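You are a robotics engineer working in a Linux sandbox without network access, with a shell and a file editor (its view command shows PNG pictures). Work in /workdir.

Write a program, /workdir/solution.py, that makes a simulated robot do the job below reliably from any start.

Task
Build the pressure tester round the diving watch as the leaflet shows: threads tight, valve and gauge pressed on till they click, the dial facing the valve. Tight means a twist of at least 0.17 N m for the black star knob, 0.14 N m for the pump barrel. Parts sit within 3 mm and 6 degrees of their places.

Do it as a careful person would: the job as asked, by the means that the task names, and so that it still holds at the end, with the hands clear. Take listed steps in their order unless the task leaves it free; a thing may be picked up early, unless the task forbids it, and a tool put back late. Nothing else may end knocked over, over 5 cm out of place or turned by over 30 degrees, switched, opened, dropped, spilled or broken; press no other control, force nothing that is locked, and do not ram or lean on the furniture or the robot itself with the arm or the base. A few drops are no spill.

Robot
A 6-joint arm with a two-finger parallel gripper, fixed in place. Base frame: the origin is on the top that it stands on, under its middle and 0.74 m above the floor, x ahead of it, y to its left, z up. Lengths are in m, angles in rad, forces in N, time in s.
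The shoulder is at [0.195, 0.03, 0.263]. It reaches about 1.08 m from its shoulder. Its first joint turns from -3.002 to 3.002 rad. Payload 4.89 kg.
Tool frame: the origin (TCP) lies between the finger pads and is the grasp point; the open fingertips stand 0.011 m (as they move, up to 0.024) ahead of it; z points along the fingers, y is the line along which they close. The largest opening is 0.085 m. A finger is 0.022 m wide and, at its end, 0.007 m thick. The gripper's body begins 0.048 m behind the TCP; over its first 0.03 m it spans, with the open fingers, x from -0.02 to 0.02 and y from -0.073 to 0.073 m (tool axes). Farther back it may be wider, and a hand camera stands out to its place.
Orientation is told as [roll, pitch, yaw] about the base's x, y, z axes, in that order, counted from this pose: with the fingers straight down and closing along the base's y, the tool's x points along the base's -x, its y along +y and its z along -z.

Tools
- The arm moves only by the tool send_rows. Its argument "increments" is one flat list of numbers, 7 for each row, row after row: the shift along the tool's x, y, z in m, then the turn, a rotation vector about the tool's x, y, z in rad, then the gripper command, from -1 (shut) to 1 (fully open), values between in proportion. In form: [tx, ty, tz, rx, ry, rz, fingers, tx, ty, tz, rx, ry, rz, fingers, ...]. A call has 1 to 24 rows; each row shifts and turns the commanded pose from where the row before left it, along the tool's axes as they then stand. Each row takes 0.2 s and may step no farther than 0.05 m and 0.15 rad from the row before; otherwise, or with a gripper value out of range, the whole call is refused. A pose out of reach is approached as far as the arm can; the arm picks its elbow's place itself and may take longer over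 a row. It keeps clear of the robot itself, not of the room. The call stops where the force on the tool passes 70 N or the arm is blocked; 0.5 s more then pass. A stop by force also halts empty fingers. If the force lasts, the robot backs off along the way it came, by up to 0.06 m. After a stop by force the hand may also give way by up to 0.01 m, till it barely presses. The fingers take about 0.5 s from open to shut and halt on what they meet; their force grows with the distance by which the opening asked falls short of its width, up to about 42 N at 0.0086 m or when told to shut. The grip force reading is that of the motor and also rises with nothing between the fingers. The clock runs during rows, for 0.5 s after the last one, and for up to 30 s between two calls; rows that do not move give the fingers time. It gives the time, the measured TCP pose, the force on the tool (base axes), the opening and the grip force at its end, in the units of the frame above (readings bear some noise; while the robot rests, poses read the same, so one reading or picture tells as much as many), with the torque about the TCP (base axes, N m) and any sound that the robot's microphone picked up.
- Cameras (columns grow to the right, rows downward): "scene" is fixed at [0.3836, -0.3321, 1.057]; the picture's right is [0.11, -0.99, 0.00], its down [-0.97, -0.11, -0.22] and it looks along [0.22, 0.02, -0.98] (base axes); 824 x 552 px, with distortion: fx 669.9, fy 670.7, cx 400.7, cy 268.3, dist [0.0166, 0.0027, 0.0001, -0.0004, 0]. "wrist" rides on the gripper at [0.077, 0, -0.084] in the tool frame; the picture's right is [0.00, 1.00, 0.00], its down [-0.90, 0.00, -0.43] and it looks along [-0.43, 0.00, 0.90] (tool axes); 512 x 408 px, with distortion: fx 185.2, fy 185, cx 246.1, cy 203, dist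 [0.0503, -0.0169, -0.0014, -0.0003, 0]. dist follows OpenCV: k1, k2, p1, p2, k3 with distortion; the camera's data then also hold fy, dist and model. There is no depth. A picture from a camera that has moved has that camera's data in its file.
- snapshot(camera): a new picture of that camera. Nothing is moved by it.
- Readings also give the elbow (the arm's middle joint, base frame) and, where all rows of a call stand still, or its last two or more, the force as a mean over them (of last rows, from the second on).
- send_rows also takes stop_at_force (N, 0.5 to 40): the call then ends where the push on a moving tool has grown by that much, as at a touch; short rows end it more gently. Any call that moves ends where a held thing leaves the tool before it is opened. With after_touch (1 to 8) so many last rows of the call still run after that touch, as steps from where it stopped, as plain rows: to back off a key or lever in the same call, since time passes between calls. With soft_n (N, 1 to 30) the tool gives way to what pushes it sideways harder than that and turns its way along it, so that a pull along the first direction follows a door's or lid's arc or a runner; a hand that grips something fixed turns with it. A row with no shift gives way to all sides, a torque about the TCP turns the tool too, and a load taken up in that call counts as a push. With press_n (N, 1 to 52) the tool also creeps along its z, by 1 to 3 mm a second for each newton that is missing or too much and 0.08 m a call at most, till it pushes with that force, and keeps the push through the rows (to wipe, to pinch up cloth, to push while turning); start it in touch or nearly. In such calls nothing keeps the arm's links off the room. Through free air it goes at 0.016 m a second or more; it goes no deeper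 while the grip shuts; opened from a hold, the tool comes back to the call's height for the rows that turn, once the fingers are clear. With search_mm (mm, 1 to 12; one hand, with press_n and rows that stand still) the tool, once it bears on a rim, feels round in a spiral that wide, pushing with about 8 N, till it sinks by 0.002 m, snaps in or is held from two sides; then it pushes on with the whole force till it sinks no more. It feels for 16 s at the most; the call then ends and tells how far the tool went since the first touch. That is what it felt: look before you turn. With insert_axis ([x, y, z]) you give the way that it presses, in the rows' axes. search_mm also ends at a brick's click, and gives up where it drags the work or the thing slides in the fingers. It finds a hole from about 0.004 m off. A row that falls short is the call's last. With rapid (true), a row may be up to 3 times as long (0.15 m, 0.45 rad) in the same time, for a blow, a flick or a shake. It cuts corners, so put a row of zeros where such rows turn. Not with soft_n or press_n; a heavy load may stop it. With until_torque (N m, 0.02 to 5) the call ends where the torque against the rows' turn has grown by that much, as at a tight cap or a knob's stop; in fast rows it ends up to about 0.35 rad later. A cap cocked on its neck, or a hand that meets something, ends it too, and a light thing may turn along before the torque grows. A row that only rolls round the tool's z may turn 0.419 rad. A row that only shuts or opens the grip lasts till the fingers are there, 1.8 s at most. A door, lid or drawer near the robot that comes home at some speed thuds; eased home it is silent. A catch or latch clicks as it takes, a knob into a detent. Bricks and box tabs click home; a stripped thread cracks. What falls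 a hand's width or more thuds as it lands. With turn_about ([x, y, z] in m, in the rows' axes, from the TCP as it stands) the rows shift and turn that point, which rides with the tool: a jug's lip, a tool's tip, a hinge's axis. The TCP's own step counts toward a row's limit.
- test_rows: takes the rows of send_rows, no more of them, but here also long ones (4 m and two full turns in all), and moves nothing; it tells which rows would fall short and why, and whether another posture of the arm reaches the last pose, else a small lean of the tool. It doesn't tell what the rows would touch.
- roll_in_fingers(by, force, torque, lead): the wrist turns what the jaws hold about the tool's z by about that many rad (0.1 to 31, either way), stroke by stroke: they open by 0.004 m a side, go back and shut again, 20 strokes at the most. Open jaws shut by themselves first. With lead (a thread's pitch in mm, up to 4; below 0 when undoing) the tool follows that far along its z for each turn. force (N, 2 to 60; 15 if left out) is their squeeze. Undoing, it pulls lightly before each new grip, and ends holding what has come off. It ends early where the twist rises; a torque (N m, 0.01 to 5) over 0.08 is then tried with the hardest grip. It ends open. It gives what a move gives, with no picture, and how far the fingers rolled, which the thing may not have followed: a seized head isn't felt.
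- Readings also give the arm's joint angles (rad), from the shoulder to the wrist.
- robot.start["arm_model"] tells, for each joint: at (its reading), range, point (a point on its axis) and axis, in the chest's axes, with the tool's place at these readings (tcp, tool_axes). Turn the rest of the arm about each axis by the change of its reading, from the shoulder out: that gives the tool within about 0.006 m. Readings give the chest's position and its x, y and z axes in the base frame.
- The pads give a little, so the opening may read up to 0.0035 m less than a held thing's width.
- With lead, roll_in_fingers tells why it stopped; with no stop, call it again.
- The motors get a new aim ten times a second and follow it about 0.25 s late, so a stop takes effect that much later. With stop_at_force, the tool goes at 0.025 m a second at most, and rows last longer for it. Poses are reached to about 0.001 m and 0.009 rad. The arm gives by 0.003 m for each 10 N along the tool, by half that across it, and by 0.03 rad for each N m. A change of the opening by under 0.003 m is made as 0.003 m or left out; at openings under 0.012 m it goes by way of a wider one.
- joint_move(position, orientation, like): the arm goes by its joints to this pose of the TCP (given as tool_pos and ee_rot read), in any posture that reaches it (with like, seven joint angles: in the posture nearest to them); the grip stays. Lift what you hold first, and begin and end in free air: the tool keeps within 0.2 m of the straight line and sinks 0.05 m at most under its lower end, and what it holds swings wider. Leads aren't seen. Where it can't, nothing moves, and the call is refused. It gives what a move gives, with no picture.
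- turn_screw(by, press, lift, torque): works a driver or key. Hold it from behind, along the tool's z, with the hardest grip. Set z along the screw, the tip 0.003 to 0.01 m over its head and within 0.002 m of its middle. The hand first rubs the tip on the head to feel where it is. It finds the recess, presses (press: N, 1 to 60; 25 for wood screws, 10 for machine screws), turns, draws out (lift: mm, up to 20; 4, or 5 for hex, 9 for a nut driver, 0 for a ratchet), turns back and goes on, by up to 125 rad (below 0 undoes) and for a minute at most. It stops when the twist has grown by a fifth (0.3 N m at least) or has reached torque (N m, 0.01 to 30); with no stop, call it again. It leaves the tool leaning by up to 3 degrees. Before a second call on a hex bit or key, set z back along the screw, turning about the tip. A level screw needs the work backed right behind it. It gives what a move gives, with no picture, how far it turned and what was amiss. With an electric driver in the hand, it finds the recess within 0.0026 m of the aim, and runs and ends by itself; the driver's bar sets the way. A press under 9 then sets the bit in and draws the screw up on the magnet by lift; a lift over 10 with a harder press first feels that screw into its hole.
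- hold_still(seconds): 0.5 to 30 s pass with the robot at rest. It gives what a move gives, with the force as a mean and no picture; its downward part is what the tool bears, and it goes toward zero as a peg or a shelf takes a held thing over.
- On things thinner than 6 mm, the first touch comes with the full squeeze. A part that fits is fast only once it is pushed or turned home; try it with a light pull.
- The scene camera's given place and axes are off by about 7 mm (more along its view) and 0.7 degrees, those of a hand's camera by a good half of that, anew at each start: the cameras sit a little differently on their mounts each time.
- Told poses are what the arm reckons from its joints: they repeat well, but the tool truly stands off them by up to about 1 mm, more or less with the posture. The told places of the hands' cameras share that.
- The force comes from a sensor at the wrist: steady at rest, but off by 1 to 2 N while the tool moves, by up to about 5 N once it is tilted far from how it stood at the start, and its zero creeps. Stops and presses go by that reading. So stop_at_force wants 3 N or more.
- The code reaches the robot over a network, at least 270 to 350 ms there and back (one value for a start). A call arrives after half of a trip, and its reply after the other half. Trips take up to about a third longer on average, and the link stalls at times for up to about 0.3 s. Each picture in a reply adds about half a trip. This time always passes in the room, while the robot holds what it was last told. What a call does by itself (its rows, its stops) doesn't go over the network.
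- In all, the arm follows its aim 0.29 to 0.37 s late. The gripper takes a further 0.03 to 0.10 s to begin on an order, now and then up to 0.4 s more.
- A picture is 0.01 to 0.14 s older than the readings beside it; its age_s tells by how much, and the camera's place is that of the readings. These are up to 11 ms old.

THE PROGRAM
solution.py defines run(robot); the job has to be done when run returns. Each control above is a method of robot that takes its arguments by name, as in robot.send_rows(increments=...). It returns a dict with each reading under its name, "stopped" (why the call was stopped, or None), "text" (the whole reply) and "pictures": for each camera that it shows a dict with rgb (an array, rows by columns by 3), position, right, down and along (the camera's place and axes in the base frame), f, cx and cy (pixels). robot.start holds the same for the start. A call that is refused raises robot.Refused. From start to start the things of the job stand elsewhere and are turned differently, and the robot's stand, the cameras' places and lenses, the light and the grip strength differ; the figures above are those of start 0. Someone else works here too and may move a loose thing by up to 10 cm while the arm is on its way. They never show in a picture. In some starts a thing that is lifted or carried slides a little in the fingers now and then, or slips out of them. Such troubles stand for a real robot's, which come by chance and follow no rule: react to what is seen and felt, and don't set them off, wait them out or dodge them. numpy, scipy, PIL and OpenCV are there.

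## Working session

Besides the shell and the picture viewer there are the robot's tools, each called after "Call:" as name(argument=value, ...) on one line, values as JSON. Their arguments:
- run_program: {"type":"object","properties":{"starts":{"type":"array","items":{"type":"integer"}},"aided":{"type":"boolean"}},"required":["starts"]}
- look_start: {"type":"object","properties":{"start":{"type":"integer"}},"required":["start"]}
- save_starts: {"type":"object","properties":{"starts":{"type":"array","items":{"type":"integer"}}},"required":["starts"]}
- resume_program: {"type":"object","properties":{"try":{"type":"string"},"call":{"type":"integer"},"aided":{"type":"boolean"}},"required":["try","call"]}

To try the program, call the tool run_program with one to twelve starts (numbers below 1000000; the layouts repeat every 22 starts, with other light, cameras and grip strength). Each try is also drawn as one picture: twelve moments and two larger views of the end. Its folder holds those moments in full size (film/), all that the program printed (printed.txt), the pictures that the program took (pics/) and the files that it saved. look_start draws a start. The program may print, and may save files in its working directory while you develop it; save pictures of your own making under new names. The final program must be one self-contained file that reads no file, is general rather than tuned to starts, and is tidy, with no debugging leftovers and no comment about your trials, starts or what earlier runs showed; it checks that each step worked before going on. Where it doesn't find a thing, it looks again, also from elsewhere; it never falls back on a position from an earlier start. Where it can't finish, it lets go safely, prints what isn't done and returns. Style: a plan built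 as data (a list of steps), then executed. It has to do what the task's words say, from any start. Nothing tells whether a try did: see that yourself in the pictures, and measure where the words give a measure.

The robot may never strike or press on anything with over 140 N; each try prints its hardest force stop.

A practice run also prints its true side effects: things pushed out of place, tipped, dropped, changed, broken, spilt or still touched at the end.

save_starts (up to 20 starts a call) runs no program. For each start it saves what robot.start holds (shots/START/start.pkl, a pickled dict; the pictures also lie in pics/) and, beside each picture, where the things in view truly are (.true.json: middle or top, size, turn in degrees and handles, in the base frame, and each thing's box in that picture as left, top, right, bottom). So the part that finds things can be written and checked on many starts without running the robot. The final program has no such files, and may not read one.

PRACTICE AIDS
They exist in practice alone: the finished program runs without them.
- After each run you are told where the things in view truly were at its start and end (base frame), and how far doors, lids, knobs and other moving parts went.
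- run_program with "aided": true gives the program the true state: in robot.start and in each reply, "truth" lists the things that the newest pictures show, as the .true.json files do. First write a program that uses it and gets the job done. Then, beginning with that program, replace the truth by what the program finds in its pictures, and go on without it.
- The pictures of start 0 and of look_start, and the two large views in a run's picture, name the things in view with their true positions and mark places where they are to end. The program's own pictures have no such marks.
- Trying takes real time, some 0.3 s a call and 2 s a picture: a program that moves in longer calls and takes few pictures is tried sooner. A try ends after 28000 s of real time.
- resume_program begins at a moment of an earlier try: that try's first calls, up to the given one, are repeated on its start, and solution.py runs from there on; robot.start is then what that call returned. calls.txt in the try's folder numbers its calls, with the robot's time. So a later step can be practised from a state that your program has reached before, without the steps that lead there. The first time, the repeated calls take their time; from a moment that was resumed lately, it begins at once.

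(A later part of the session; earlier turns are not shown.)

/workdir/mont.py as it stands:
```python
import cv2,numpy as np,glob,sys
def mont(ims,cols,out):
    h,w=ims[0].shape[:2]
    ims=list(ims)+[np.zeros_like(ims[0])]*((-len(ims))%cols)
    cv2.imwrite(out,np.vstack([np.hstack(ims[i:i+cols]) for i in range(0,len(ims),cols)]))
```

```bash
cd /workdir && cat src/50_grips.py src/60_handling.py
```

```text
# ---------------------------------------------------------------- grips

APPROACH = 0.05
LEANS = np.arange(-172.5, 181, 7.5) * DEG
LEAST_GAP = 0.7 * MM


@dataclass(eq=False)
class Hold:
    """A place where the pads may pinch a part: the ends of the line between them and the width there, in mm.

    The fingers shut across the part's axis, at one of the azimuths, unless that is skewed about the part's y.
    """
    start: tuple
    end: tuple
    width: float
    azimuths: tuple = tuple(range(0, 360, 15))
    most_slant: float = 90
    squeeze: float = 9
    cost: float = 0
    skew: float = 0


@dataclass(eq=False)
class Grip:
    """The tool's pose in a part's frame, and the turns about the part's axis that give the same grip."""
    hold: Hold
    pose: np.ndarray
    turns: np.ndarray
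    lean: float
    cost: float

    @property
    def width(self):
        return self.hold.width * MM

    @property
    def is_square(self):
        """Whether the tool's axis is that of the part, so that a roll of the wrist screws it."""
        return abs(self.lean) < DEG and norm(self.pose[:2, 3]) < MM


def end_to_end(length):
    return Hold((0, -2, length / 2), (0, 2, length / 2), length, tuple(range(90, 450, 15)), most_slant=1, cost=1.5, skew=90)


def by_a_lug(angle):
    start, end = ((radius * np.cos(angle), radius * np.sin(angle), 4.5) for radius in (36, ROD_CIRCLE))
    return Hold(start, end, 20.2, (angle / DEG, angle / DEG + 180), cost=1)


# A part is built in by its first hold; the others serve to turn it over or to bring it out into the open.
HOLDS = {
    ring: [Hold((0, 26.3, 1.6), (0, 26.3, 3.4), 7.4, most_slant=46)],
    stand: [Hold((0, 0, 33), (0, 0, 38.3), 36.2), Hold((0, 0, 9), (0, 0, 12), 17.2, cost=0.5), end_to_end(38.3)],
    watch: [Hold((0, 0, 3.5), (0, 0, 8), 40, (90, 270)), Hold((0, -1.6, 4), (0, -1.6, 9), 36.8, (0, 180), cost=1)],
    cylinder: [Hold((0, 0, 62), (0, 0, 80), 59.2, squeeze=5), Hold((0, 0, 25), (0, 0, 55), 59.2, squeeze=5, cost=0.5)],
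    lip_seal: [Hold((0, 23.2, 6.5), (0, 23.2, 12), 13.3, most_slant=46), Hold((0, 23.2, 5.8), (0, 23.2, 10), 13.3, most_slant=53, cost=1),
               Hold((0, 0, 5.8), (0, 0, 11), 59.8, squeeze=10, cost=1.5)],
    lid: [Hold((0, 0, 9), (0, 0, 25), 24)] + [by_a_lug(angle) for angle in ROD_ANGLES],
    knob: [Hold((0, 0, 6), (0, 0, 16.2), 24.5, tuple(range(0, 360, 30))), end_to_end(16.2)],
    valve: [Hold((0, 0, 14), (0, 0, 24.5), 13.6), Hold((0, 0, 2), (0, 0, 12), 11.6, cost=1), end_to_end(24.5)],
    gauge: [Hold((0, -9, 43.9), (0, 9, 43.9), 49.8, (90, 270), cost=abs(skew) / 100, skew=skew) for skew in (0, 25, -25, 45, -45)]
    + [Hold((0, 0, 2), (0, 0, 16), 15.6, (90, 270), cost=1), Hold((0, 0, 38), (0, 0, 52), 18.5, (0, 180), cost=1)],
    barrel: [Hold((0, 0, 77.7), (0, 0, 92), 25.4), Hold((0, 0, 30), (0, 0, 62), 21.8, cost=0.1), Hold((0, 0, 1), (0, 0, 13), 23.4, cost=1)],
    plunger: [Hold((0, 0, 75.8), (0, 0, 87), 27.8), Hold((0, 0, 35), (0, 0, 58), 5.8, cost=1), Hold((0, 0, 1), (0, 0, 12), 15, cost=1.5)],
}


@lru_cache(None)
def grips_of(kind):
    """All grips in which the pads cover enough of a hold."""
    found = []
    for hold in HOLDS[kind]:
        ends, tip = np.array([hold.start, hold.end]) * MM, fingertip(hold.width * MM)
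        turns, length = turn(Z, np.array(hold.azimuths) * DEG), norm(ends[1] - ends[0])
        sides = shift(ends.mean(0)) @ turn(Y, hold.skew * DEG) @ turns
        line, wanted = apply(inverse(sides[0]), np.linspace(*ends, 12)), min(length, 0.014)
        leans = LEANS[np.abs(np.sin(LEANS)) <= np.sin(hold.most_slant * DEG) + 1e-6]
        for lean, side, depth in itertools.product(leans, (0, -3, 3, -6, 6, -8.5, 8.5), (-2, 0, 1.4, 2.5, 4.5, 7, 10, 14)):
            pose = turn(Y, lean) @ DOWN @ shift((side * MM, 0, depth * MM - tip))
            x, _, z = apply(inverse(pose), line).T
            inset = np.minimum(11 * MM - np.abs(x), tip - z)
            covered = np.mean(inset > 0) * length
            if covered > 0.6 * wanted and inset.max() > 2 * MM:
                cost = hold.cost + max(0, 1 - covered / wanted) + 0.03 * abs(side) + 0.6 * max(0, 1 - inset.max() / 0.008)
                if kind.folds == 1:
                    found += [Grip(hold, turned @ pose, np.eye(4)[None], lean, cost) for turned in sides]
                else:
                    found.append(Grip(hold, sides[0] @ pose, turns, lean, cost))
    return found


def openings(grip):
    """Openings with which the fingers may come and go, the roomiest first."""
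    return [min(grip.width + gap, WIDEST) for gap in (0.016, 0.007)]


def tilt_cost(poses):
    tilt = angle_between(poses[..., :3, 2], -Z)
    return np.where(tilt < 64 * DEG, 0.5 * tilt ** 2, np.inf)


def stance_cost(poses, world):
    """How awkward tool poses are for the arm, together with the ways to them; infinite where it cannot take them."""
    cost = tilt_cost(poses)
    for way in (poses, shift(Z * 0.08) @ poses, poses @ shift(-Z * APPROACH)):
        joints = joints_for(way)
        room = arm_room(joints, world)
        cramped = np.maximum(0, 0.45 - np.minimum(joints - JOINT_LOW, JOINT_HIGH - joints)).sum(1)
        cost = np.where(room > 0.008, cost + 10 * (0.03 - room) + cramped, np.inf)
    return cost + 2 * (arm_room(joints_for(shift(Z * 0.09) @ way), world) < 0.008)


def gap_cost(grip, pose, way_in, world):
    """How tight it is for the hand to come to a pose along a direction and shut, and the best opening for that."""
    lowest = apply(pose, hand_points(grip.width, True))[:, 2].min()
    is_floor = (world.bounds()[1][:, 2] < lowest + 0.001) & world.boxes
    under = room_for(hand_points(grip.width, True), pose, world[is_floor], 0.003)[0]
    beside = room_for(hand_points(grip.width, True), pose, world[~is_floor], 0.006)[0]
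    if min(under, beside) < LEAST_GAP:
        return np.inf, None
    way = shift(-np.outer((0, 0.005, 0.012, 0.025, 0.04, 0.06), way_in)) @ pose
    gaps = [min(room_for(hand_points(opening, True), way, world[~is_floor], beside).min(), (opening - grip.width) / 1.5)
            for opening in openings(grip)]
    if max(gaps) < LEAST_GAP:
        return np.inf, None
    return 2 * MM / max(gaps) - 1 / 3 + 0.5 * MM / under - 1 / 6, openings(grip)[int(np.argmax(gaps))]


@dataclass
class Move:
    """How to take a part and where to put it down: the tool's pose on the part, and the openings at both ends."""
    grip: Grip
    on_part: np.ndarray
    opening: float
    goal: np.ndarray
    release: float
    cost: float


def plan_move(thing, goals, world, grips, goal_costs=0):
    """The best way to take a part to one of the goals, or None. Grips like those that have failed on it come last."""
    options = [(grip, turned @ grip.pose) for grip in grips for turned in grip.turns]
    at_end = {grip: (tilt_cost(goals @ grip.pose) + goal_costs).min() for grip in grips}
    poses = thing.pose @ np.array([on_part for _, on_part in options])
    bounds = np.array([grip.cost + at_end[grip] for grip, _ in options])
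    for failed in thing.failed_grips:
        bounds += 3 * ((norm((poses - failed)[:, :3, 3]) < 0.02) & (norm(to_step(inverse(failed) @ poses)[:, 3:]) < 25 * DEG))
    usable = np.flatnonzero(np.isfinite(bounds + tilt_cost(poses)))
    tips = np.array([(0.011, options[i][0].width / 2 + 0.004, fingertip(options[i][0].width)) for i in usable]).reshape(-1, 1, 3)
    corners = apply(poses[usable], tips * [(1, 1, 1), (1, -1, 1), (-1, 1, 1), (-1, -1, 1)])
    usable = usable[world.distance(corners, 0.003).min(1) > LEAST_GAP]
    bounds[usable] += stance_cost(poses[usable], world)

    @lru_cache(None)
    def best_end(grip):
        best, tools = (np.inf, None, None), goals @ grip.pose
        if room_for(hand_points(grip.width + 0.006, True), grip.pose, thing.kind.solid, 0.01)[0] > 0.3 * MM:
            costs = stance_cost(tools, world) + goal_costs
            for i in np.argsort(costs)[:30]:
                if costs[i] + 0.03 < best[0]:
                    tight, opening = gap_cost(grip, tools[i], -Z, world)
                    best = min(best, (costs[i] + tight, tools[i], opening), key=lambda end: end[0])
        return best

    best, move, hopeless = np.inf, None, set()
    for tried, i in enumerate(usable[np.argsort(bounds[usable])]):
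        grip, on_part = options[i]
        if bounds[i] + 0.002 * tried * (move is not None) >= best or tried > 3000:
            break
        if grip in hopeless:
            continue
        cost, opening = gap_cost(grip, poses[i], poses[i, :3, 2], world)
        cost += bounds[i] - at_end[grip]
        if cost + at_end[grip] < best:
            end_cost, tool, release = best_end(grip)
            if cost + end_cost < best:
                best = cost + end_cost
                move = Move(grip, on_part, opening, tool @ inverse(on_part), release, best)
            elif tool is None:
                hopeless.add(grip)
    return move


def resting(kind, up):
    """The pose in which a part rests on the origin with a direction up. The ring may be let go a little higher."""
    pose = swing(np.array(up), Z) @ shift(-kind.solid.middle)
    return shift(Z * ((kind is ring) * 0.003 - kind.solid.at(pose).bounds()[0][:, 2].min())) @ pose


def tilted(kind, degrees):
    """The poses in which a part rests on the origin with its axis tilted by an angle, each turned all round."""
    sides = {gauge: (90, 270), watch: (0, 90, 180, 270), lid: (30, 90, 150, 210, 270, 330)}.get(kind, (0, 180))
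    ups = (turn(Z, np.array(sides[:len(sides) if degrees % 180 else 1]) * DEG) @ turn(Y, degrees * DEG))[:, :3, 2]
    return np.concatenate([turn(Z, round_about(12)) @ resting(kind, up) for up in ups])


def plan_detour(thing, spots, world, finish=None):
    """A move to a free spot, after which the part is nearer to its goal than now. finish plans the last move."""
    kind = thing.kind

    def to_spot(tilts_there, onward=None):
        for degrees, place in itertools.product(tilts_there, spots):
            goals = place @ tilted(kind, degrees)
            move = plan_move(thing, goals, world, grips_of(kind))
            if move and onward:
                moves = [onward(Thing(kind, goal)) for goal in (goals if degrees or kind.folds == 1 else goals[:1])]
                move = plan_move(thing, goals, world, grips_of(kind), [later.cost if later else np.inf for later in moves])
            if move:
                return move
        return None

    def stand_up(lying):
        return plan_move(lying, spots[0] @ tilted(kind, 0), world, grips_of(kind))

    if kind in (ring, watch, lip_seal, lid):
        return to_spot([0], finish) or to_spot([30, 45, 60, 68, 75, 180])
    return (to_spot([90, 0] if kind is gauge else [0, 90], finish) or to_spot([90, 70, 110], stand_up)
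            or to_spot([90, 70, 110, 180]))
# ---------------------------------------------------------------- taking, carrying and putting down

AS_GRIPPED = spread_of(0.1, 0.15)
TOUCH = 5
HELD_SQUARE = (knob, valve, barrel)


def sliding(way, sight):
    """What is known of a part's place between the pads, if it may have slid along a way that the camera can tell."""
    slide = np.append(5 * MM * (1 - (unit(way) @ unit(sight)) ** 2) * unit(way), np.zeros(3))
    return np.linalg.inv(np.linalg.inv(spread_of(0.35, (2, 6, 2))) + np.outer(slide, slide))


class Hand:
    """Handles the parts, and knows how the held one sits in the fingers."""

    def __init__(self, arm, bench):
        self.arm, self.bench = arm, bench
        self.move = self.gripped = self.in_hand = None

    def tool_for(self, pose):
        return pose @ inverse(self.in_hand)

    def fetch(self, thing, views, goals):
        """Takes a part so that it can go to one of the goals. If need be, it is first put down another way up."""
        bench, kind = self.bench, thing.kind
        grips = [grip for grip in grips_of(kind) if grip.hold is HOLDS[kind][0] and (grip.is_square or kind not in HELD_SQUARE)]

        def finish(part):
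            return plan_move(part, bench.base.pose @ goals, world, grips)

        for _ in range(5):
            world = bench.world(thing)
            move = finish(thing)
            if move:
                return self.take(thing, move, views)
            self.move_aside(thing, views, finish)
            views = bench.locate(thing)
        raise Trouble(f"the {kind.name} does not come to lie as it should")

    def move_aside(self, thing, views, finish=None):
        """Takes a part to a free spot."""
        move = plan_detour(thing, self.bench.free_spots(thing, thing.centre), self.bench.world(thing), finish)
        if not move:
            thing.missed_at.append(thing.centre)
            thing.lose()
            raise Trouble(f"no grip on the {thing.kind.name} was found")
        self.take(thing, move, views)
        self.put_down(move.goal)

    def take(self, thing, move, views):
        """Grips a part and lifts it. Till it is up, the grip counts as one that has failed."""
        arm, bench, kind = self.arm, self.bench, thing.kind
        thing.failed_grips.append(thing.pose @ move.on_part)
        arm.grip(move.opening)
        travel(arm, thing.pose @ move.on_part @ shift(-Z * APPROACH), bench.world())
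        view, others = bench.snapshot(), bench.solids(thing)
        self.last_look = score([view], kind.solid, thing.pose, others)
        if self.last_look < 0.6 * GOOD:
            raise Trouble(f"the {kind.name} has been moved")
        pose = bench.set_down(thing, refine(views + [view], kind, thing.pose, others, (2, 2))[1])
        thing.pose = pose if kind.folds == 1 else shift(centre(kind, pose) - thing.centre) @ thing.pose
        self.reach_for(thing.pose @ move.on_part, move, bench.world(thing))
        arm.grip(move.grip.width - move.grip.hold.squeeze * MM)
        if not -0.006 < arm.opening - move.grip.width < 0.003 or arm.grip_force < 3:
            arm.grip(move.opening)
            self.back_off(-arm.pose[:3, 2])
            raise Trouble(f"the fingers did not shut on the {kind.name} as they should")
        self.move, self.gripped = move, inverse(move.on_part)
        self.in_hand, start = self.gripped, arm.pose
        bench.held, thing.pose = thing, None
        arm.carry(kind.solid, self.gripped)
        if arm.line(shift(Z * 0.012) @ start, 0.004, stop_at_force=8):
            arm.line(start)
            self.let_go()
            raise Trouble(f"the {kind.name} is stuck")
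        arm.line(shift(Z * 0.05) @ start, 0.01)
        thing.failed_grips.pop()
        arm.tare()
        self.look(np.cross(arm.pose[:3, 1], Z))

    def reach_for(self, grasp, move, world):
        """Brings the open fingers round a part. Where they end next to the ground, they feel for it."""
        arm = self.arm
        arm.line(grasp @ shift(-Z * 0.02))
        arm.settle(grasp @ shift(-Z * 0.02))
        if arm.line(grasp @ shift(-Z * 0.003), stop_at_force=TOUCH):
            arm.line(grasp @ shift(-Z * APPROACH))
            raise Trouble("the fingers met something on their way to a part")
        advance = fingertip(move.grip.width) - fingertip(move.opening)
        is_low = room_for(hand_points(move.grip.width, True), shift(-Z * 0.0015) @ grasp, world, 0.003)[0] < 0
        if arm.line(grasp @ shift(Z * is_low * (advance + 0.003)), MM, stop_at_force=3):
            arm.line(arm.pose @ shift(-Z * (advance + 0.0005)))
        elif is_low:
            arm.line(grasp)

    def look(self, way=Z):
        """A picture, from which the held part's place in the fingers is renewed. If it slides, that is along the way."""
        solid, hold = self.bench.held.kind.solid, self.move.grip.hold
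        self.arm.carry()
        view = self.bench.snapshot()
        pinch = shift(spot(inverse(self.move.grip.pose), np.add(hold.start, hold.end) * MM / 2))
        held, start = solid.at(inverse(pinch) @ self.gripped), view.tool @ pinch
        slid = sliding(way @ start[:3, :3] * (1, 0, 1), spot(inverse(start), view.eye))
        poses = [fit([view], held, start, (2, 2), AS_GRIPPED), fit([view], held, start, (6, 4, 3, 2, 2), slid)]
        self.quality = scores = [score([view], held, pose) for pose in poses]
        has_slid = scores[1] > max(scores[0] + 0.05, 0.3)
        self.in_hand = inverse(view.tool) @ poses[int(has_slid)] @ inverse(pinch) @ self.gripped
        if has_slid:
            self.gripped = self.in_hand
        self.arm.carry(solid, self.in_hand)
        view.held = self.arm.held
        return view

    def put_down(self, goal):
        arm = self.arm
        travel(arm, shift(Z * 0.03) @ self.tool_for(goal), self.bench.world())
        self.look()
        tool = self.tool_for(goal)
        arm.line(shift(Z * 0.004) @ tool)
        arm.settle(shift(Z * 0.004) @ tool)
        arm.tare()
        arm.line(shift(-Z * 0.005) @ tool, MM, stop_at_force=3)
        self.let_go(-arm.pose[:3, 2])

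    def put_aside(self):
        """Puts the held part down on the mat, the way up that it is held."""
        bench, arm, thing = self.bench, self.arm, self.bench.held
        self.back_off()
        rest = resting(thing.kind, (arm.pose @ self.in_hand)[2, :3])
        goals = np.concatenate([spot @ turn(Z, round_about(24)) @ rest for spot in bench.free_spots(thing, arm.pose[:3, 3])])
        self.put_down(goals[np.argmin(stance_cost(self.tool_for(goals), bench.world()))])

    def bring(self, host, seat, entry):
        """Carries the part to just above where it meets a host, and returns the tool's pose for its seat there."""
        arm, bench = self.arm, self.bench
        heights = np.arange(entry + 0.01, 0.25, 0.01)
        above = shift(np.outer(heights, Z)) @ self.tool_for(host.pose @ seat)
        tight = room_for(arm.points(), above, bench.world(), ROOMY) < ROOMY
        if norm((arm.pose - above[0])[:2, 3]) > 0.005 or norm(to_step(inverse(arm.pose) @ above[0])[3:]) > 5 * DEG:
            travel(arm, above[np.flatnonzero(tight).max(initial=-1) + 1], bench.world())
        for height in (entry + 0.004, entry + 0.002):
            pose = bench.sight(host, self.look()) @ seat
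            tool = self.tool_for(pose)
            arm.line(shift(Z * (arm.pose[2, 3] - tool[2, 3])) @ tool)
            if arm.line(shift(Z * height) @ tool, stop_at_force=2 * TOUCH):
                raise Trouble(f"the {bench.held.kind.name} met something on its way down")
        arm.settle(shift(Z * height) @ tool)
        arm.tare()
        return tool

    def forget(self):
        """Counts the held part as let go where it is now, and returns it."""
        thing, self.bench.held = self.bench.held, None
        thing.pose = self.arm.pose @ self.in_hand
        self.arm.carry()
        return thing

    def let_go(self, way_out=Z):
        arm = self.arm
        if norm(arm.load) > 3:
            arm.line(arm.pose)
        self.forget()
        arm.grip(self.move.release, arm.steps_to(shift(way_out * 0.008) @ arm.pose, 0.004))
        self.back_off(way_out)

    def back_off(self, way_out=Z):
        """Draws the hand out into free air. Fingers that pinch something which they are not to carry open first."""
        arm = self.arm
        if not self.bench.held and arm.opening > arm.asked + 0.002:
            arm.grip(arm.opening + 0.007)
        poses = shift(np.outer(np.arange(0.02, 0.17, 0.01), way_out)) @ arm.pose
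        arm.line(poses[np.argmax(room_for(arm.points(), poses, self.bench.world(), ROOMY))], 0.015)

    def poise(self, poses, opening, *without):
        """Brings the empty hand straight down to just above the roomiest of some poses, and returns that one."""
        arm, world = self.arm, self.bench.world()
        gaps = room_for(hand_points(opening, True), shift(Z * 0.004) @ poses, self.bench.world(*without), 0.006)
        costs = stance_cost(poses, world) + 2 * MM / np.maximum(gaps, 1e-5)
        if costs.min() > 20:
            raise NoWay("no room for the hand")
        pose = poses[np.argmin(costs)]
        arm.grip(opening)
        ways = shift(np.outer(np.arange(0.02, 0.16, 0.01), Z)) @ pose
        travel(arm, ways[np.argmax(room_for(hand_points(opening), ways, world, ROOMY))], world)
        arm.line(shift(Z * 0.02) @ pose)
        arm.settle(shift(Z * 0.02) @ pose)
        arm.tare()
        return pose
```

```bash
cd /workdir && cat exp/devhook.py exp/dev.py; cat lq lg; cat build.py
```

```text
import os, pickle, time, sys, io
np.set_printoptions(precision=2, suppress=True, linewidth=220)
LOG = open('log.txt', 'w')
START = int(os.getcwd().split('start')[-1]) if 'start' in os.getcwd() else -1
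def log(*a): print(*a, file=LOG, flush=True)
_print = print
def print(*a, **k):
    _print(*a, **k)
    if 'file' not in k: _print('PRINT', *a, file=LOG, flush=True)
def mm(v): return np.round(np.array(v) / MM, 1)
def st(p):
    s = to_step(p); return f'{mm(s[:3])} {np.round(s[3:] / DEG, 1)}'
def short(kind): return kind.name.split()[-1]

class Spy:
    """logs every call"""
    def __init__(self, robot):
        self._r, self.start, self.Refused, self.n, self.truth, self.shots, self.job = robot, robot.start, robot.Refused, 0, {}, [], None
        self.see(robot.start); self.last = {a: b for a, b in robot.start.items() if a not in ('pictures', 'text')}
    def see(self, r):
        T = r.get('truth') or []
        for name in {t['name'] for t in T}:
            x = [t for t in T if t['name'] == name]
            held = self.job and self.job.bench.held and self.job.bench.held.kind.name == name
            if name in self.truth and name != 'black star knob' and len(x) == 1 and name in KINDS and not held:
                d = norm(np.subtract(x[0]['centre'], self.truth[name][0]['centre']))
                if d > 0.006: log('  SHIFTED', name, round(d / MM), 'tilt', self.truth[name][0]['tilt'], '->', x[0]['tilt'], 'z', x[0]['centre'][2])
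            old = [o for o in self.truth.get(name, []) if name == 'black star knob' and len(x) < 3 and all(norm(np.subtract(o['centre'], t['centre'])) > 0.01 for t in x)]
            self.truth[name] = (x + old)[:3]
    def __getattr__(self, name):
        f = getattr(self._r, name)
        def call(**k):
            r = f(**k); self.n += 1; self.see(r)
            o = {a: b for a, b in k.items() if a not in ('increments', 'insert_axis')}
            rows = len(k.get('increments', [])) // 7
            if name == 'snapshot':
                self.shots.append(dict(n=self.n, cam=k['camera'], pic={a: b for a, b in r['pictures'][k['camera']].items() if a != 'rgb'}, truth=r.get('truth'), opening=self.last['opening']))
                log(self.n, 'snap', len(self.shots) - 1)
            elif name != 'test_rows':
                self.last = {a: b for a, b in r.items() if a not in ('pictures', 'text')}
                known = ('text','pictures','clock','tool_pos','ee_rot','wrist_force','torque','opening','gripper_force','joint angles','elbow','chest position','chest axes','truth','stopped','mean force','mean torque',"joints allow a turn about the tool's z of")
                log(self.n, name[:4], rows, o or '', f"t{r['clock']:.0f}", mm(r['tool_pos']), 'F', np.array(r['wrist_force']), 'T', r['torque'], 'o', mm(r['opening']), r['gripper_force'], (r['stopped'] or '')[:45], {a: b for a, b in r.items() if a not in known and not a.startswith('stopped')} or '')
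            return r
        return call

KINDS = {k.name: k for k in (ring, stand, watch, cylinder, lip_seal, lid, knob, valve, gauge, barrel, plunger, base, leaflet, seal_board, pump_board, knob_board, gear_board)}
class Saver(pickle.Pickler):
    def persistent_id(self, o):
        if isinstance(o, type) and globals().get(o.__name__) is o: return ('cls', o.__name__)
        if isinstance(o, Kind): return ('kind', o.name)
        if isinstance(o, Spy): return ('robot',)
        if isinstance(o, Step) and o in PLAN: return ('step', PLAN.index(o))
        if isinstance(o, Hold): return next(('hold', k.name, h.index(o)) for k, h in HOLDS.items() if o in h)
def load_job(path, robot):
    class Loader(pickle.Unpickler):
        def persistent_load(self, p):
            return PLAN[p[1]] if p[0] == 'step' else globals()[p[1]] if p[0] == 'cls' else KINDS[p[1]] if p[0] == 'kind' else robot if p[0] == 'robot' else HOLDS[KINDS[p[1]]][p[2]]
    return Loader(open(path, 'rb')).load()
def save_job(job, number):
    job.arm.reply = {a: b for a, b in job.arm.reply.items() if a != 'pictures'}
    Saver(open(f'job_{number}.pkl', 'wb')).dump((job.arm.robot.n, job))
    pickle.dump(job.arm.robot.shots, open('shots.pkl', 'wb'))

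def nearest_truth(robot, thing):
    return min(robot.truth.get(thing.kind.name, [None]), key=lambda t: t and norm(thing.centre - t['centre']))
def err(robot, thing):
    t = thing.pose is not None and nearest_truth(robot, thing)
    return f"err {mm(thing.centre - t['centre'])} tilt {angle_between(thing.pose[:3, 2], Z) / DEG:.1f} true {t['tilt']}" if t else ''
def traced(cls, name, after):
    f = getattr(cls, name)
    def g(self, *a, **k):
        log('>', name); r = f(self, *a, **k); after(self, r, *a); return r
    setattr(cls, name, g)
def _surveyed(s, r, *a):
    o = ''
    for p in s.loose():
        t = p.pose is not None and nearest_truth(s.robot, p)
        o += f" {short(p.kind)}:" + ('MISSING' if p.pose is None else f"{getattr(p, 'quality', 0) * 100:.0f}" + (f"/{norm(p.centre - t['centre']) / MM:.0f}" if t else ''))
    log('SURVEY leaflet', round(s.leaflet_quality, 2), 'boards', [round(float(b.quality), 2) for b in s.boards], 'mount', st(s.camera.error), o)
traced(Bench, 'survey', _surveyed)
traced(Bench, 'locate', lambda s, r, t: log('located', short(t.kind), round(t.quality, 2), mm(t.centre), err(s.robot, t)))
traced(Hand, 'look', lambda s, r, *a: log('in hand', st(s.in_hand @ s.move.on_part), np.round(s.quality, 2), err(s.arm.robot, Thing(s.bench.held.kind, r.tool @ s.in_hand))))
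traced(Hand, 'reach_for', lambda s, r, g, *a: log('reached', round(s.last_look, 2), st(inverse(g) @ s.arm.pose)))
traced(Bench, 'sight', lambda s, r, h, v: log('host seen', round(s.sight_quality, 2), st(inverse(h.pose) @ r), mm(s.base.pose[:2, 3]), round(heading(s.base.pose) / DEG, 1)))
traced(Job, 'insert', lambda s, r, *a: log('inserted', mm(s.height) if r else 'ALREADY', s.arm.load))
traced(Arm, 'push', lambda s, r, f: log('pushed', f, mm(s.pose[:3, 3]), s.load, s.clicks))
traced(Job, 'lower', lambda s, r, f: log('lowered', f, mm(s.height)))
def _yaw(s, p):
    t = nearest_truth(s.arm.robot, s.part_for(p)); b = s.arm.robot.truth.get('tester base')
    return f"yaw {(t['yaw'] - b[0]['yaw'] + 180) % 360 - 180:.0f} z {t['centre'][2]}" if t and b else ''
traced(Job, 'inspect', lambda s, r, p: log('inspected', round(s.quality, 2), mm(s.offset(p)[:2]), round(s.offset(p)[2] / DEG, 1), err(s.arm.robot, s.part_for(p)), _yaw(s, p)))
traced(Bench, 'look_round', lambda s, r, t: log('looked round', short(t.kind), round(t.quality, 2), err(s.robot, t), [(mm(x['centre']), x['tilt']) for x in s.robot.truth.get(t.kind.name, [])]))
traced(Hand, 'let_go', lambda s, r, *a: hasattr(s.arm.robot.job, 'on_nipple') and log('on nipple', mm(s.arm.robot.job.__dict__.pop('on_nipple'))))
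traced(Job, 'press_from_above', lambda s, r, *a: log('pressed', a[-1], s.arm.clicks))
_run = Screwing.run
def srun(self, steps, **o):
    before = self.arm.joints[5]; r = _run(self, steps, **o)
    self.trace = getattr(self, 'trace', '') + (f" [{self.arm.joints[5] - before:.1f}{'!' * r}]" if len(steps) > 1 else '') + f" {(self.arm.twist - self.rest_twist) * 100:.0f}"
    return r
Screwing.run = srun
traced(Screwing, 'leave', lambda s, r: log('TURNS', getattr(s, 'trace', ''), err(s.arm.robot, s.thing)))
_take = Hand.take
def take(self, thing, m, views):
    log('TAKE', f"lean {m.grip.lean / DEG:.0f} hold {HOLDS[thing.kind].index(m.grip.hold)} at {mm(m.grip.pose[:3, 3])} cost {m.cost:.2f} open {mm(m.opening)} {mm(m.release)} tilts {[round(angle_between((p @ m.on_part)[:3, 2], -Z) / DEG) for p in (thing.pose, m.goal)]} to {mm(m.goal[:3, 3])} tilt {angle_between(m.goal[:3, 2], Z) / DEG:.0f}")
    return _take(self, thing, m, views)
Hand.take = take

DROP, DROPS, RNG = {}, {}, np.random.default_rng(START + 1000)
_follow = Arm.follow
def follow(self, poses, pace):
    """practice: let a carried part fall on the way"""
    job = self.robot.job; held = job.bench.held
    if held and not DROPS.get(held) and len(poses) > 4:
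        DROPS[held] = True
        if RNG.random() < DROP.get(held.kind, DROP.get(None, 0)):
            share = RNG.uniform(0.15, 1); k = max(2, int(len(poses) * share))
            _follow(self, poses[:k], pace)
            way = unit(poses[min(k + 1, len(poses) - 1)][:3, 3] - poses[k - 2][:3, 3]) * pace * (share < 0.95)
            step = np.append(self.pose[:3, :3].T @ way, np.zeros(3))
            tilt = RNG.uniform(0, 0.12) * (RNG.random() < 0.6) * RNG.choice((-1, 1))
            rows = self.rows(np.tile(step * 0.3 + (0, 0, 0, 0, tilt, 0), (4, 1)))
            asked, self.asked = self.asked, min(WIDEST, self.opening + 0.006)
            rows += self.rows(np.tile(step, (4, 1))); self.asked = asked
            rows += self.rows(np.zeros((3, 6)))
            log('INJECTED DROP', short(held.kind), round(share, 2), round(tilt * 4 / DEG))
            self.note(self.robot.send_rows(increments=rows))
            if self.grip_force < 1 or self.opening < 0.002: raise Lost('dropped for practice')
            raise Trouble('practice drop failed')
    return _follow(self, poses, pace)
Arm.follow = follow

RESUME, choose = None, lambda plan: plan
def run(robot):
    robot = Spy(robot); plan = choose(list(PLAN)); saved = set()
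    if RESUME:
        robot.n, job = load_job(f'/workdir/runs/{RESUME[0]}/job_{RESUME[1]}.pkl', robot); job.arm.note(robot.start)
    else:
        job = Job(robot, plan)
    robot.job = job
    try:
        while job.left and job.attempt < ATTEMPTS:
            number = len(job.done)
            if not job.trouble:
                if number not in saved: save_job(job, number); saved.add(number)
                log('=====', number, job.left[0].text, 'call', robot.n, 't', robot.last['clock'])
            job.try_next_step()
        log('===== END' if not job.left else '===== GAVE UP', robot.last['clock'])
    except Exception:
        import traceback; log(traceback.format_exc()[-1500:])
    finally:
        save_job(job, 99)
    try:
        job.stand_clear()
    finally:
        pickle.dump(robot.shots, open('shots.pkl', 'wb')); log('cpu', time.process_time())
import sys; sys.path.insert(0,'/workdir')
from lib import *
import pickle,time,glob
from mont import mont
np.set_printoptions(precision=3,suppress=True,linewidth=200)
def load(path):
    d=pickle.load(open(path,'rb')); cam=Camera(); sc=Camera()
    for l in d['log']:
        l['view']=View(l['pic'],cam,l['pose'],l['opening']) if l['cam']=='wrist' else View(l['pic'],sc)
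    d['cam']=cam; d['scene']=sc; d['T']={t['name']:t for t in d['start']['truth']}
    return d
def base_truth(d):
    t=d['T']['tester base']; return shift(np.array(t['centre'])*[1,1,0])@turn(Z,t['yaw']*DEG)@shift([-0.0303,0.0024,0])
def bgr(view): return np.clip(view.image[...,::-1]*(165/WHITE_LEVEL),0,255).astype(np.uint8)
def overlay(view,items,centre=None,half=None,size=400,reach=2):
    if centre is None:
        s,p=items[0]; lo,hi=s.at(p).bounds(); centre=(lo.min(0)+hi.max(0))/2; half=half or norm(hi.max(0)-lo.min(0))*0.6
    c,dep=view.project(centre); k=size/(2*half*view.focal/dep)
    M=np.array([[k,0,size/2-k*c[0]],[0,k,size/2-k*c[1]]])
    im=cv2.warpAffine(bgr(view),M,(size,size),flags=cv2.INTER_CUBIC)
    for s,p in items:
        m=match_edges(view,s,p,reach)
        if m is None: continue
        px=view.project(apply(p,m.points))[0]*k+M[:,2]
        for q,w,o in zip(px,m.weights,m.offsets):
            cv2.circle(im,(int(round(q[0]*8)),int(round(q[1]*8))),8,(0,255,0) if w>0.1 and abs(o)<0.7 else (255,0,255),-1,cv2.LINE_AA,3)
    return im

def calibrated(s,run='009'):
    import os
    d=load(f'runs/{run}_start{s}/data.pkl'); f=f'runs/{run}_start{s}/cal.pkl'
    if os.path.exists(f): d['cam'].error,d['scene'].error,d['base']=pickle.load(open(f,'rb'))
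    else:
        V=[l['view'] for l in d['log'] if l['cam']=='wrist']; K=spread_of((5,5,0.3),(0.05,0.05,2))
        B=fit(V[:6],BASE,base_truth(d),(10,8,6,4,3),known=K,camera=d['cam']); d['base']=fit(V,BASE,B,(3,2,2),known=K,camera=d['cam'])
        pickle.dump((d['cam'].error,d['scene'].error,d['base']),open(f,'wb'))
    d['V']=[l['view'] for l in d['log'] if l['cam']=='wrist']
    return d
SOL={'black seal ring':RING,'watch stand':STAND,'diving watch':WATCH,'clear cylinder':CYLINDER,'orange lip seal':LIP_SEAL,'chamber lid':LID,'pump plunger':PLUNGER,'black star knob':KNOB,'pressure gauge':GAUGE,'red bleed valve':VALVE,'pump barrel':BARREL}
def middle(s):
    p=s.skin(0.002); return (p.min(0)+p.max(0))/2

KINDS = {k.name: k for k in (ring, stand, watch, cylinder, lip_seal, lid, knob, valve, gauge, barrel, plunger, base, leaflet, seal_board, pump_board, knob_board, gear_board)}
def mm(v): return np.round(np.array(v) / MM, 1)
def st(p):
    s = to_step(p); return f'{mm(s[:3])} {np.round(s[3:] / DEG, 1)}'
def state(run,tag):
    d=pickle.load(open(glob.glob(f'runs/{run}*')[0]+f'/state_{tag}.pkl','rb'))
    bench = Bench.__new__(Bench); bench.camera = Camera()
    bench.camera.error, bench.camera.mat, bench.fixtures = d['error'], d['mat'], Solid(*d['fixtures'])
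    bench.leaflet=d.get('leaflet'); bench.things = [Thing(KINDS[n], p, s) for n, p, s in d['things']]; bench.base = next(t for t in bench.things if t.kind is base)
    return bench
def shots(run,bench):
    S=pickle.load(open(glob.glob(f'runs/{run}*')[0]+'/shots.pkl','rb')); V=[]
    for s in S:
        v=View(s['pic'],bench.camera,opening=s['last']['opening']); v.tool=v.told@inverse(CAMERA_MOUNT); v.n=s['n']; v.truth=s['reply'].get('truth'); V.append(v)
    return V
def get(bench,kind): return next(t for t in bench.things if t.kind is kind)

import lib, os
class Spy:
    pass
def job_of(run, number):
    class Loader(pickle.Unpickler):
        def persistent_load(self, p):
            return PLAN[p[1]] if p[0] == 'step' else getattr(lib, p[1]) if p[0] == 'cls' else KINDS[p[1]] if p[0] == 'kind' else None if p[0] == 'robot' else HOLDS[KINDS[p[1]]][p[2]]
    return Loader(open(f'runs/{run}/job_{number}.pkl', 'rb')).load()[1]
def views(run, camera, first=0, last=None):
    S = pickle.load(open(f'runs/{run}/shots.pkl', 'rb'))
    files = sorted((f for f in glob.glob(f'runs/{run}/pics/*.png') if not os.path.basename(f).startswith('000_')), key=lambda f: int(os.path.basename(f).split('_')[0]))
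    import json
    k0 = next(k for k, f in enumerate(files) if norm(np.subtract(json.load(open(f[:-3] + 'json'))['position'], S[0]['pic']['position'])) < 3e-4)
    files = files[k0:]
    V = []
    for i, (s, f) in list(enumerate(zip(S, files)))[first:last]:
        if s['cam'] != 'wrist': continue
        v = View(dict(s['pic'], rgb=cv2.imread(f)[..., ::-1]), camera, opening=s['opening']); v.tool = v.told @ inverse(CAMERA_MOUNT); v.n = s['n']; v.i = i; v.truth = s['truth']; V.append(v)
    return V
def truths(V):
    TT = {}
    for v in V:
        for n in KINDS:
            x = [t for t in v.truth or [] if t['name'] == n]
            if x and len(x) >= len(TT.get(n, [])): TT[n] = x
    return TT
#!/bin/bash
# very compact log: no moves at all
grep -vE '^[0-9]+ (snap|send)|^> |^stroke|^host seen' runs/$1/log.txt | cut -c1-${2:-200}
#!/bin/bash
# compact log: drops plain moves
grep -vE '^[0-9]+ snap|^> |^[0-9]+ send [0-9]+  t.* o [0-9.]+ [0-9.]+  $' runs/$1/log.txt | cut -c1-${2:-200}
import glob,sys
src='\n\n'.join(open(f).read().rstrip('\n')+'\n' for f in sorted(glob.glob('/workdir/src/*.py')))
open('/workdir/lib.py','w').write(src)
open('/workdir/solution.py','w').write(src+''.join('\n\n'+open(f).read() for f in sys.argv[1:]))
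```

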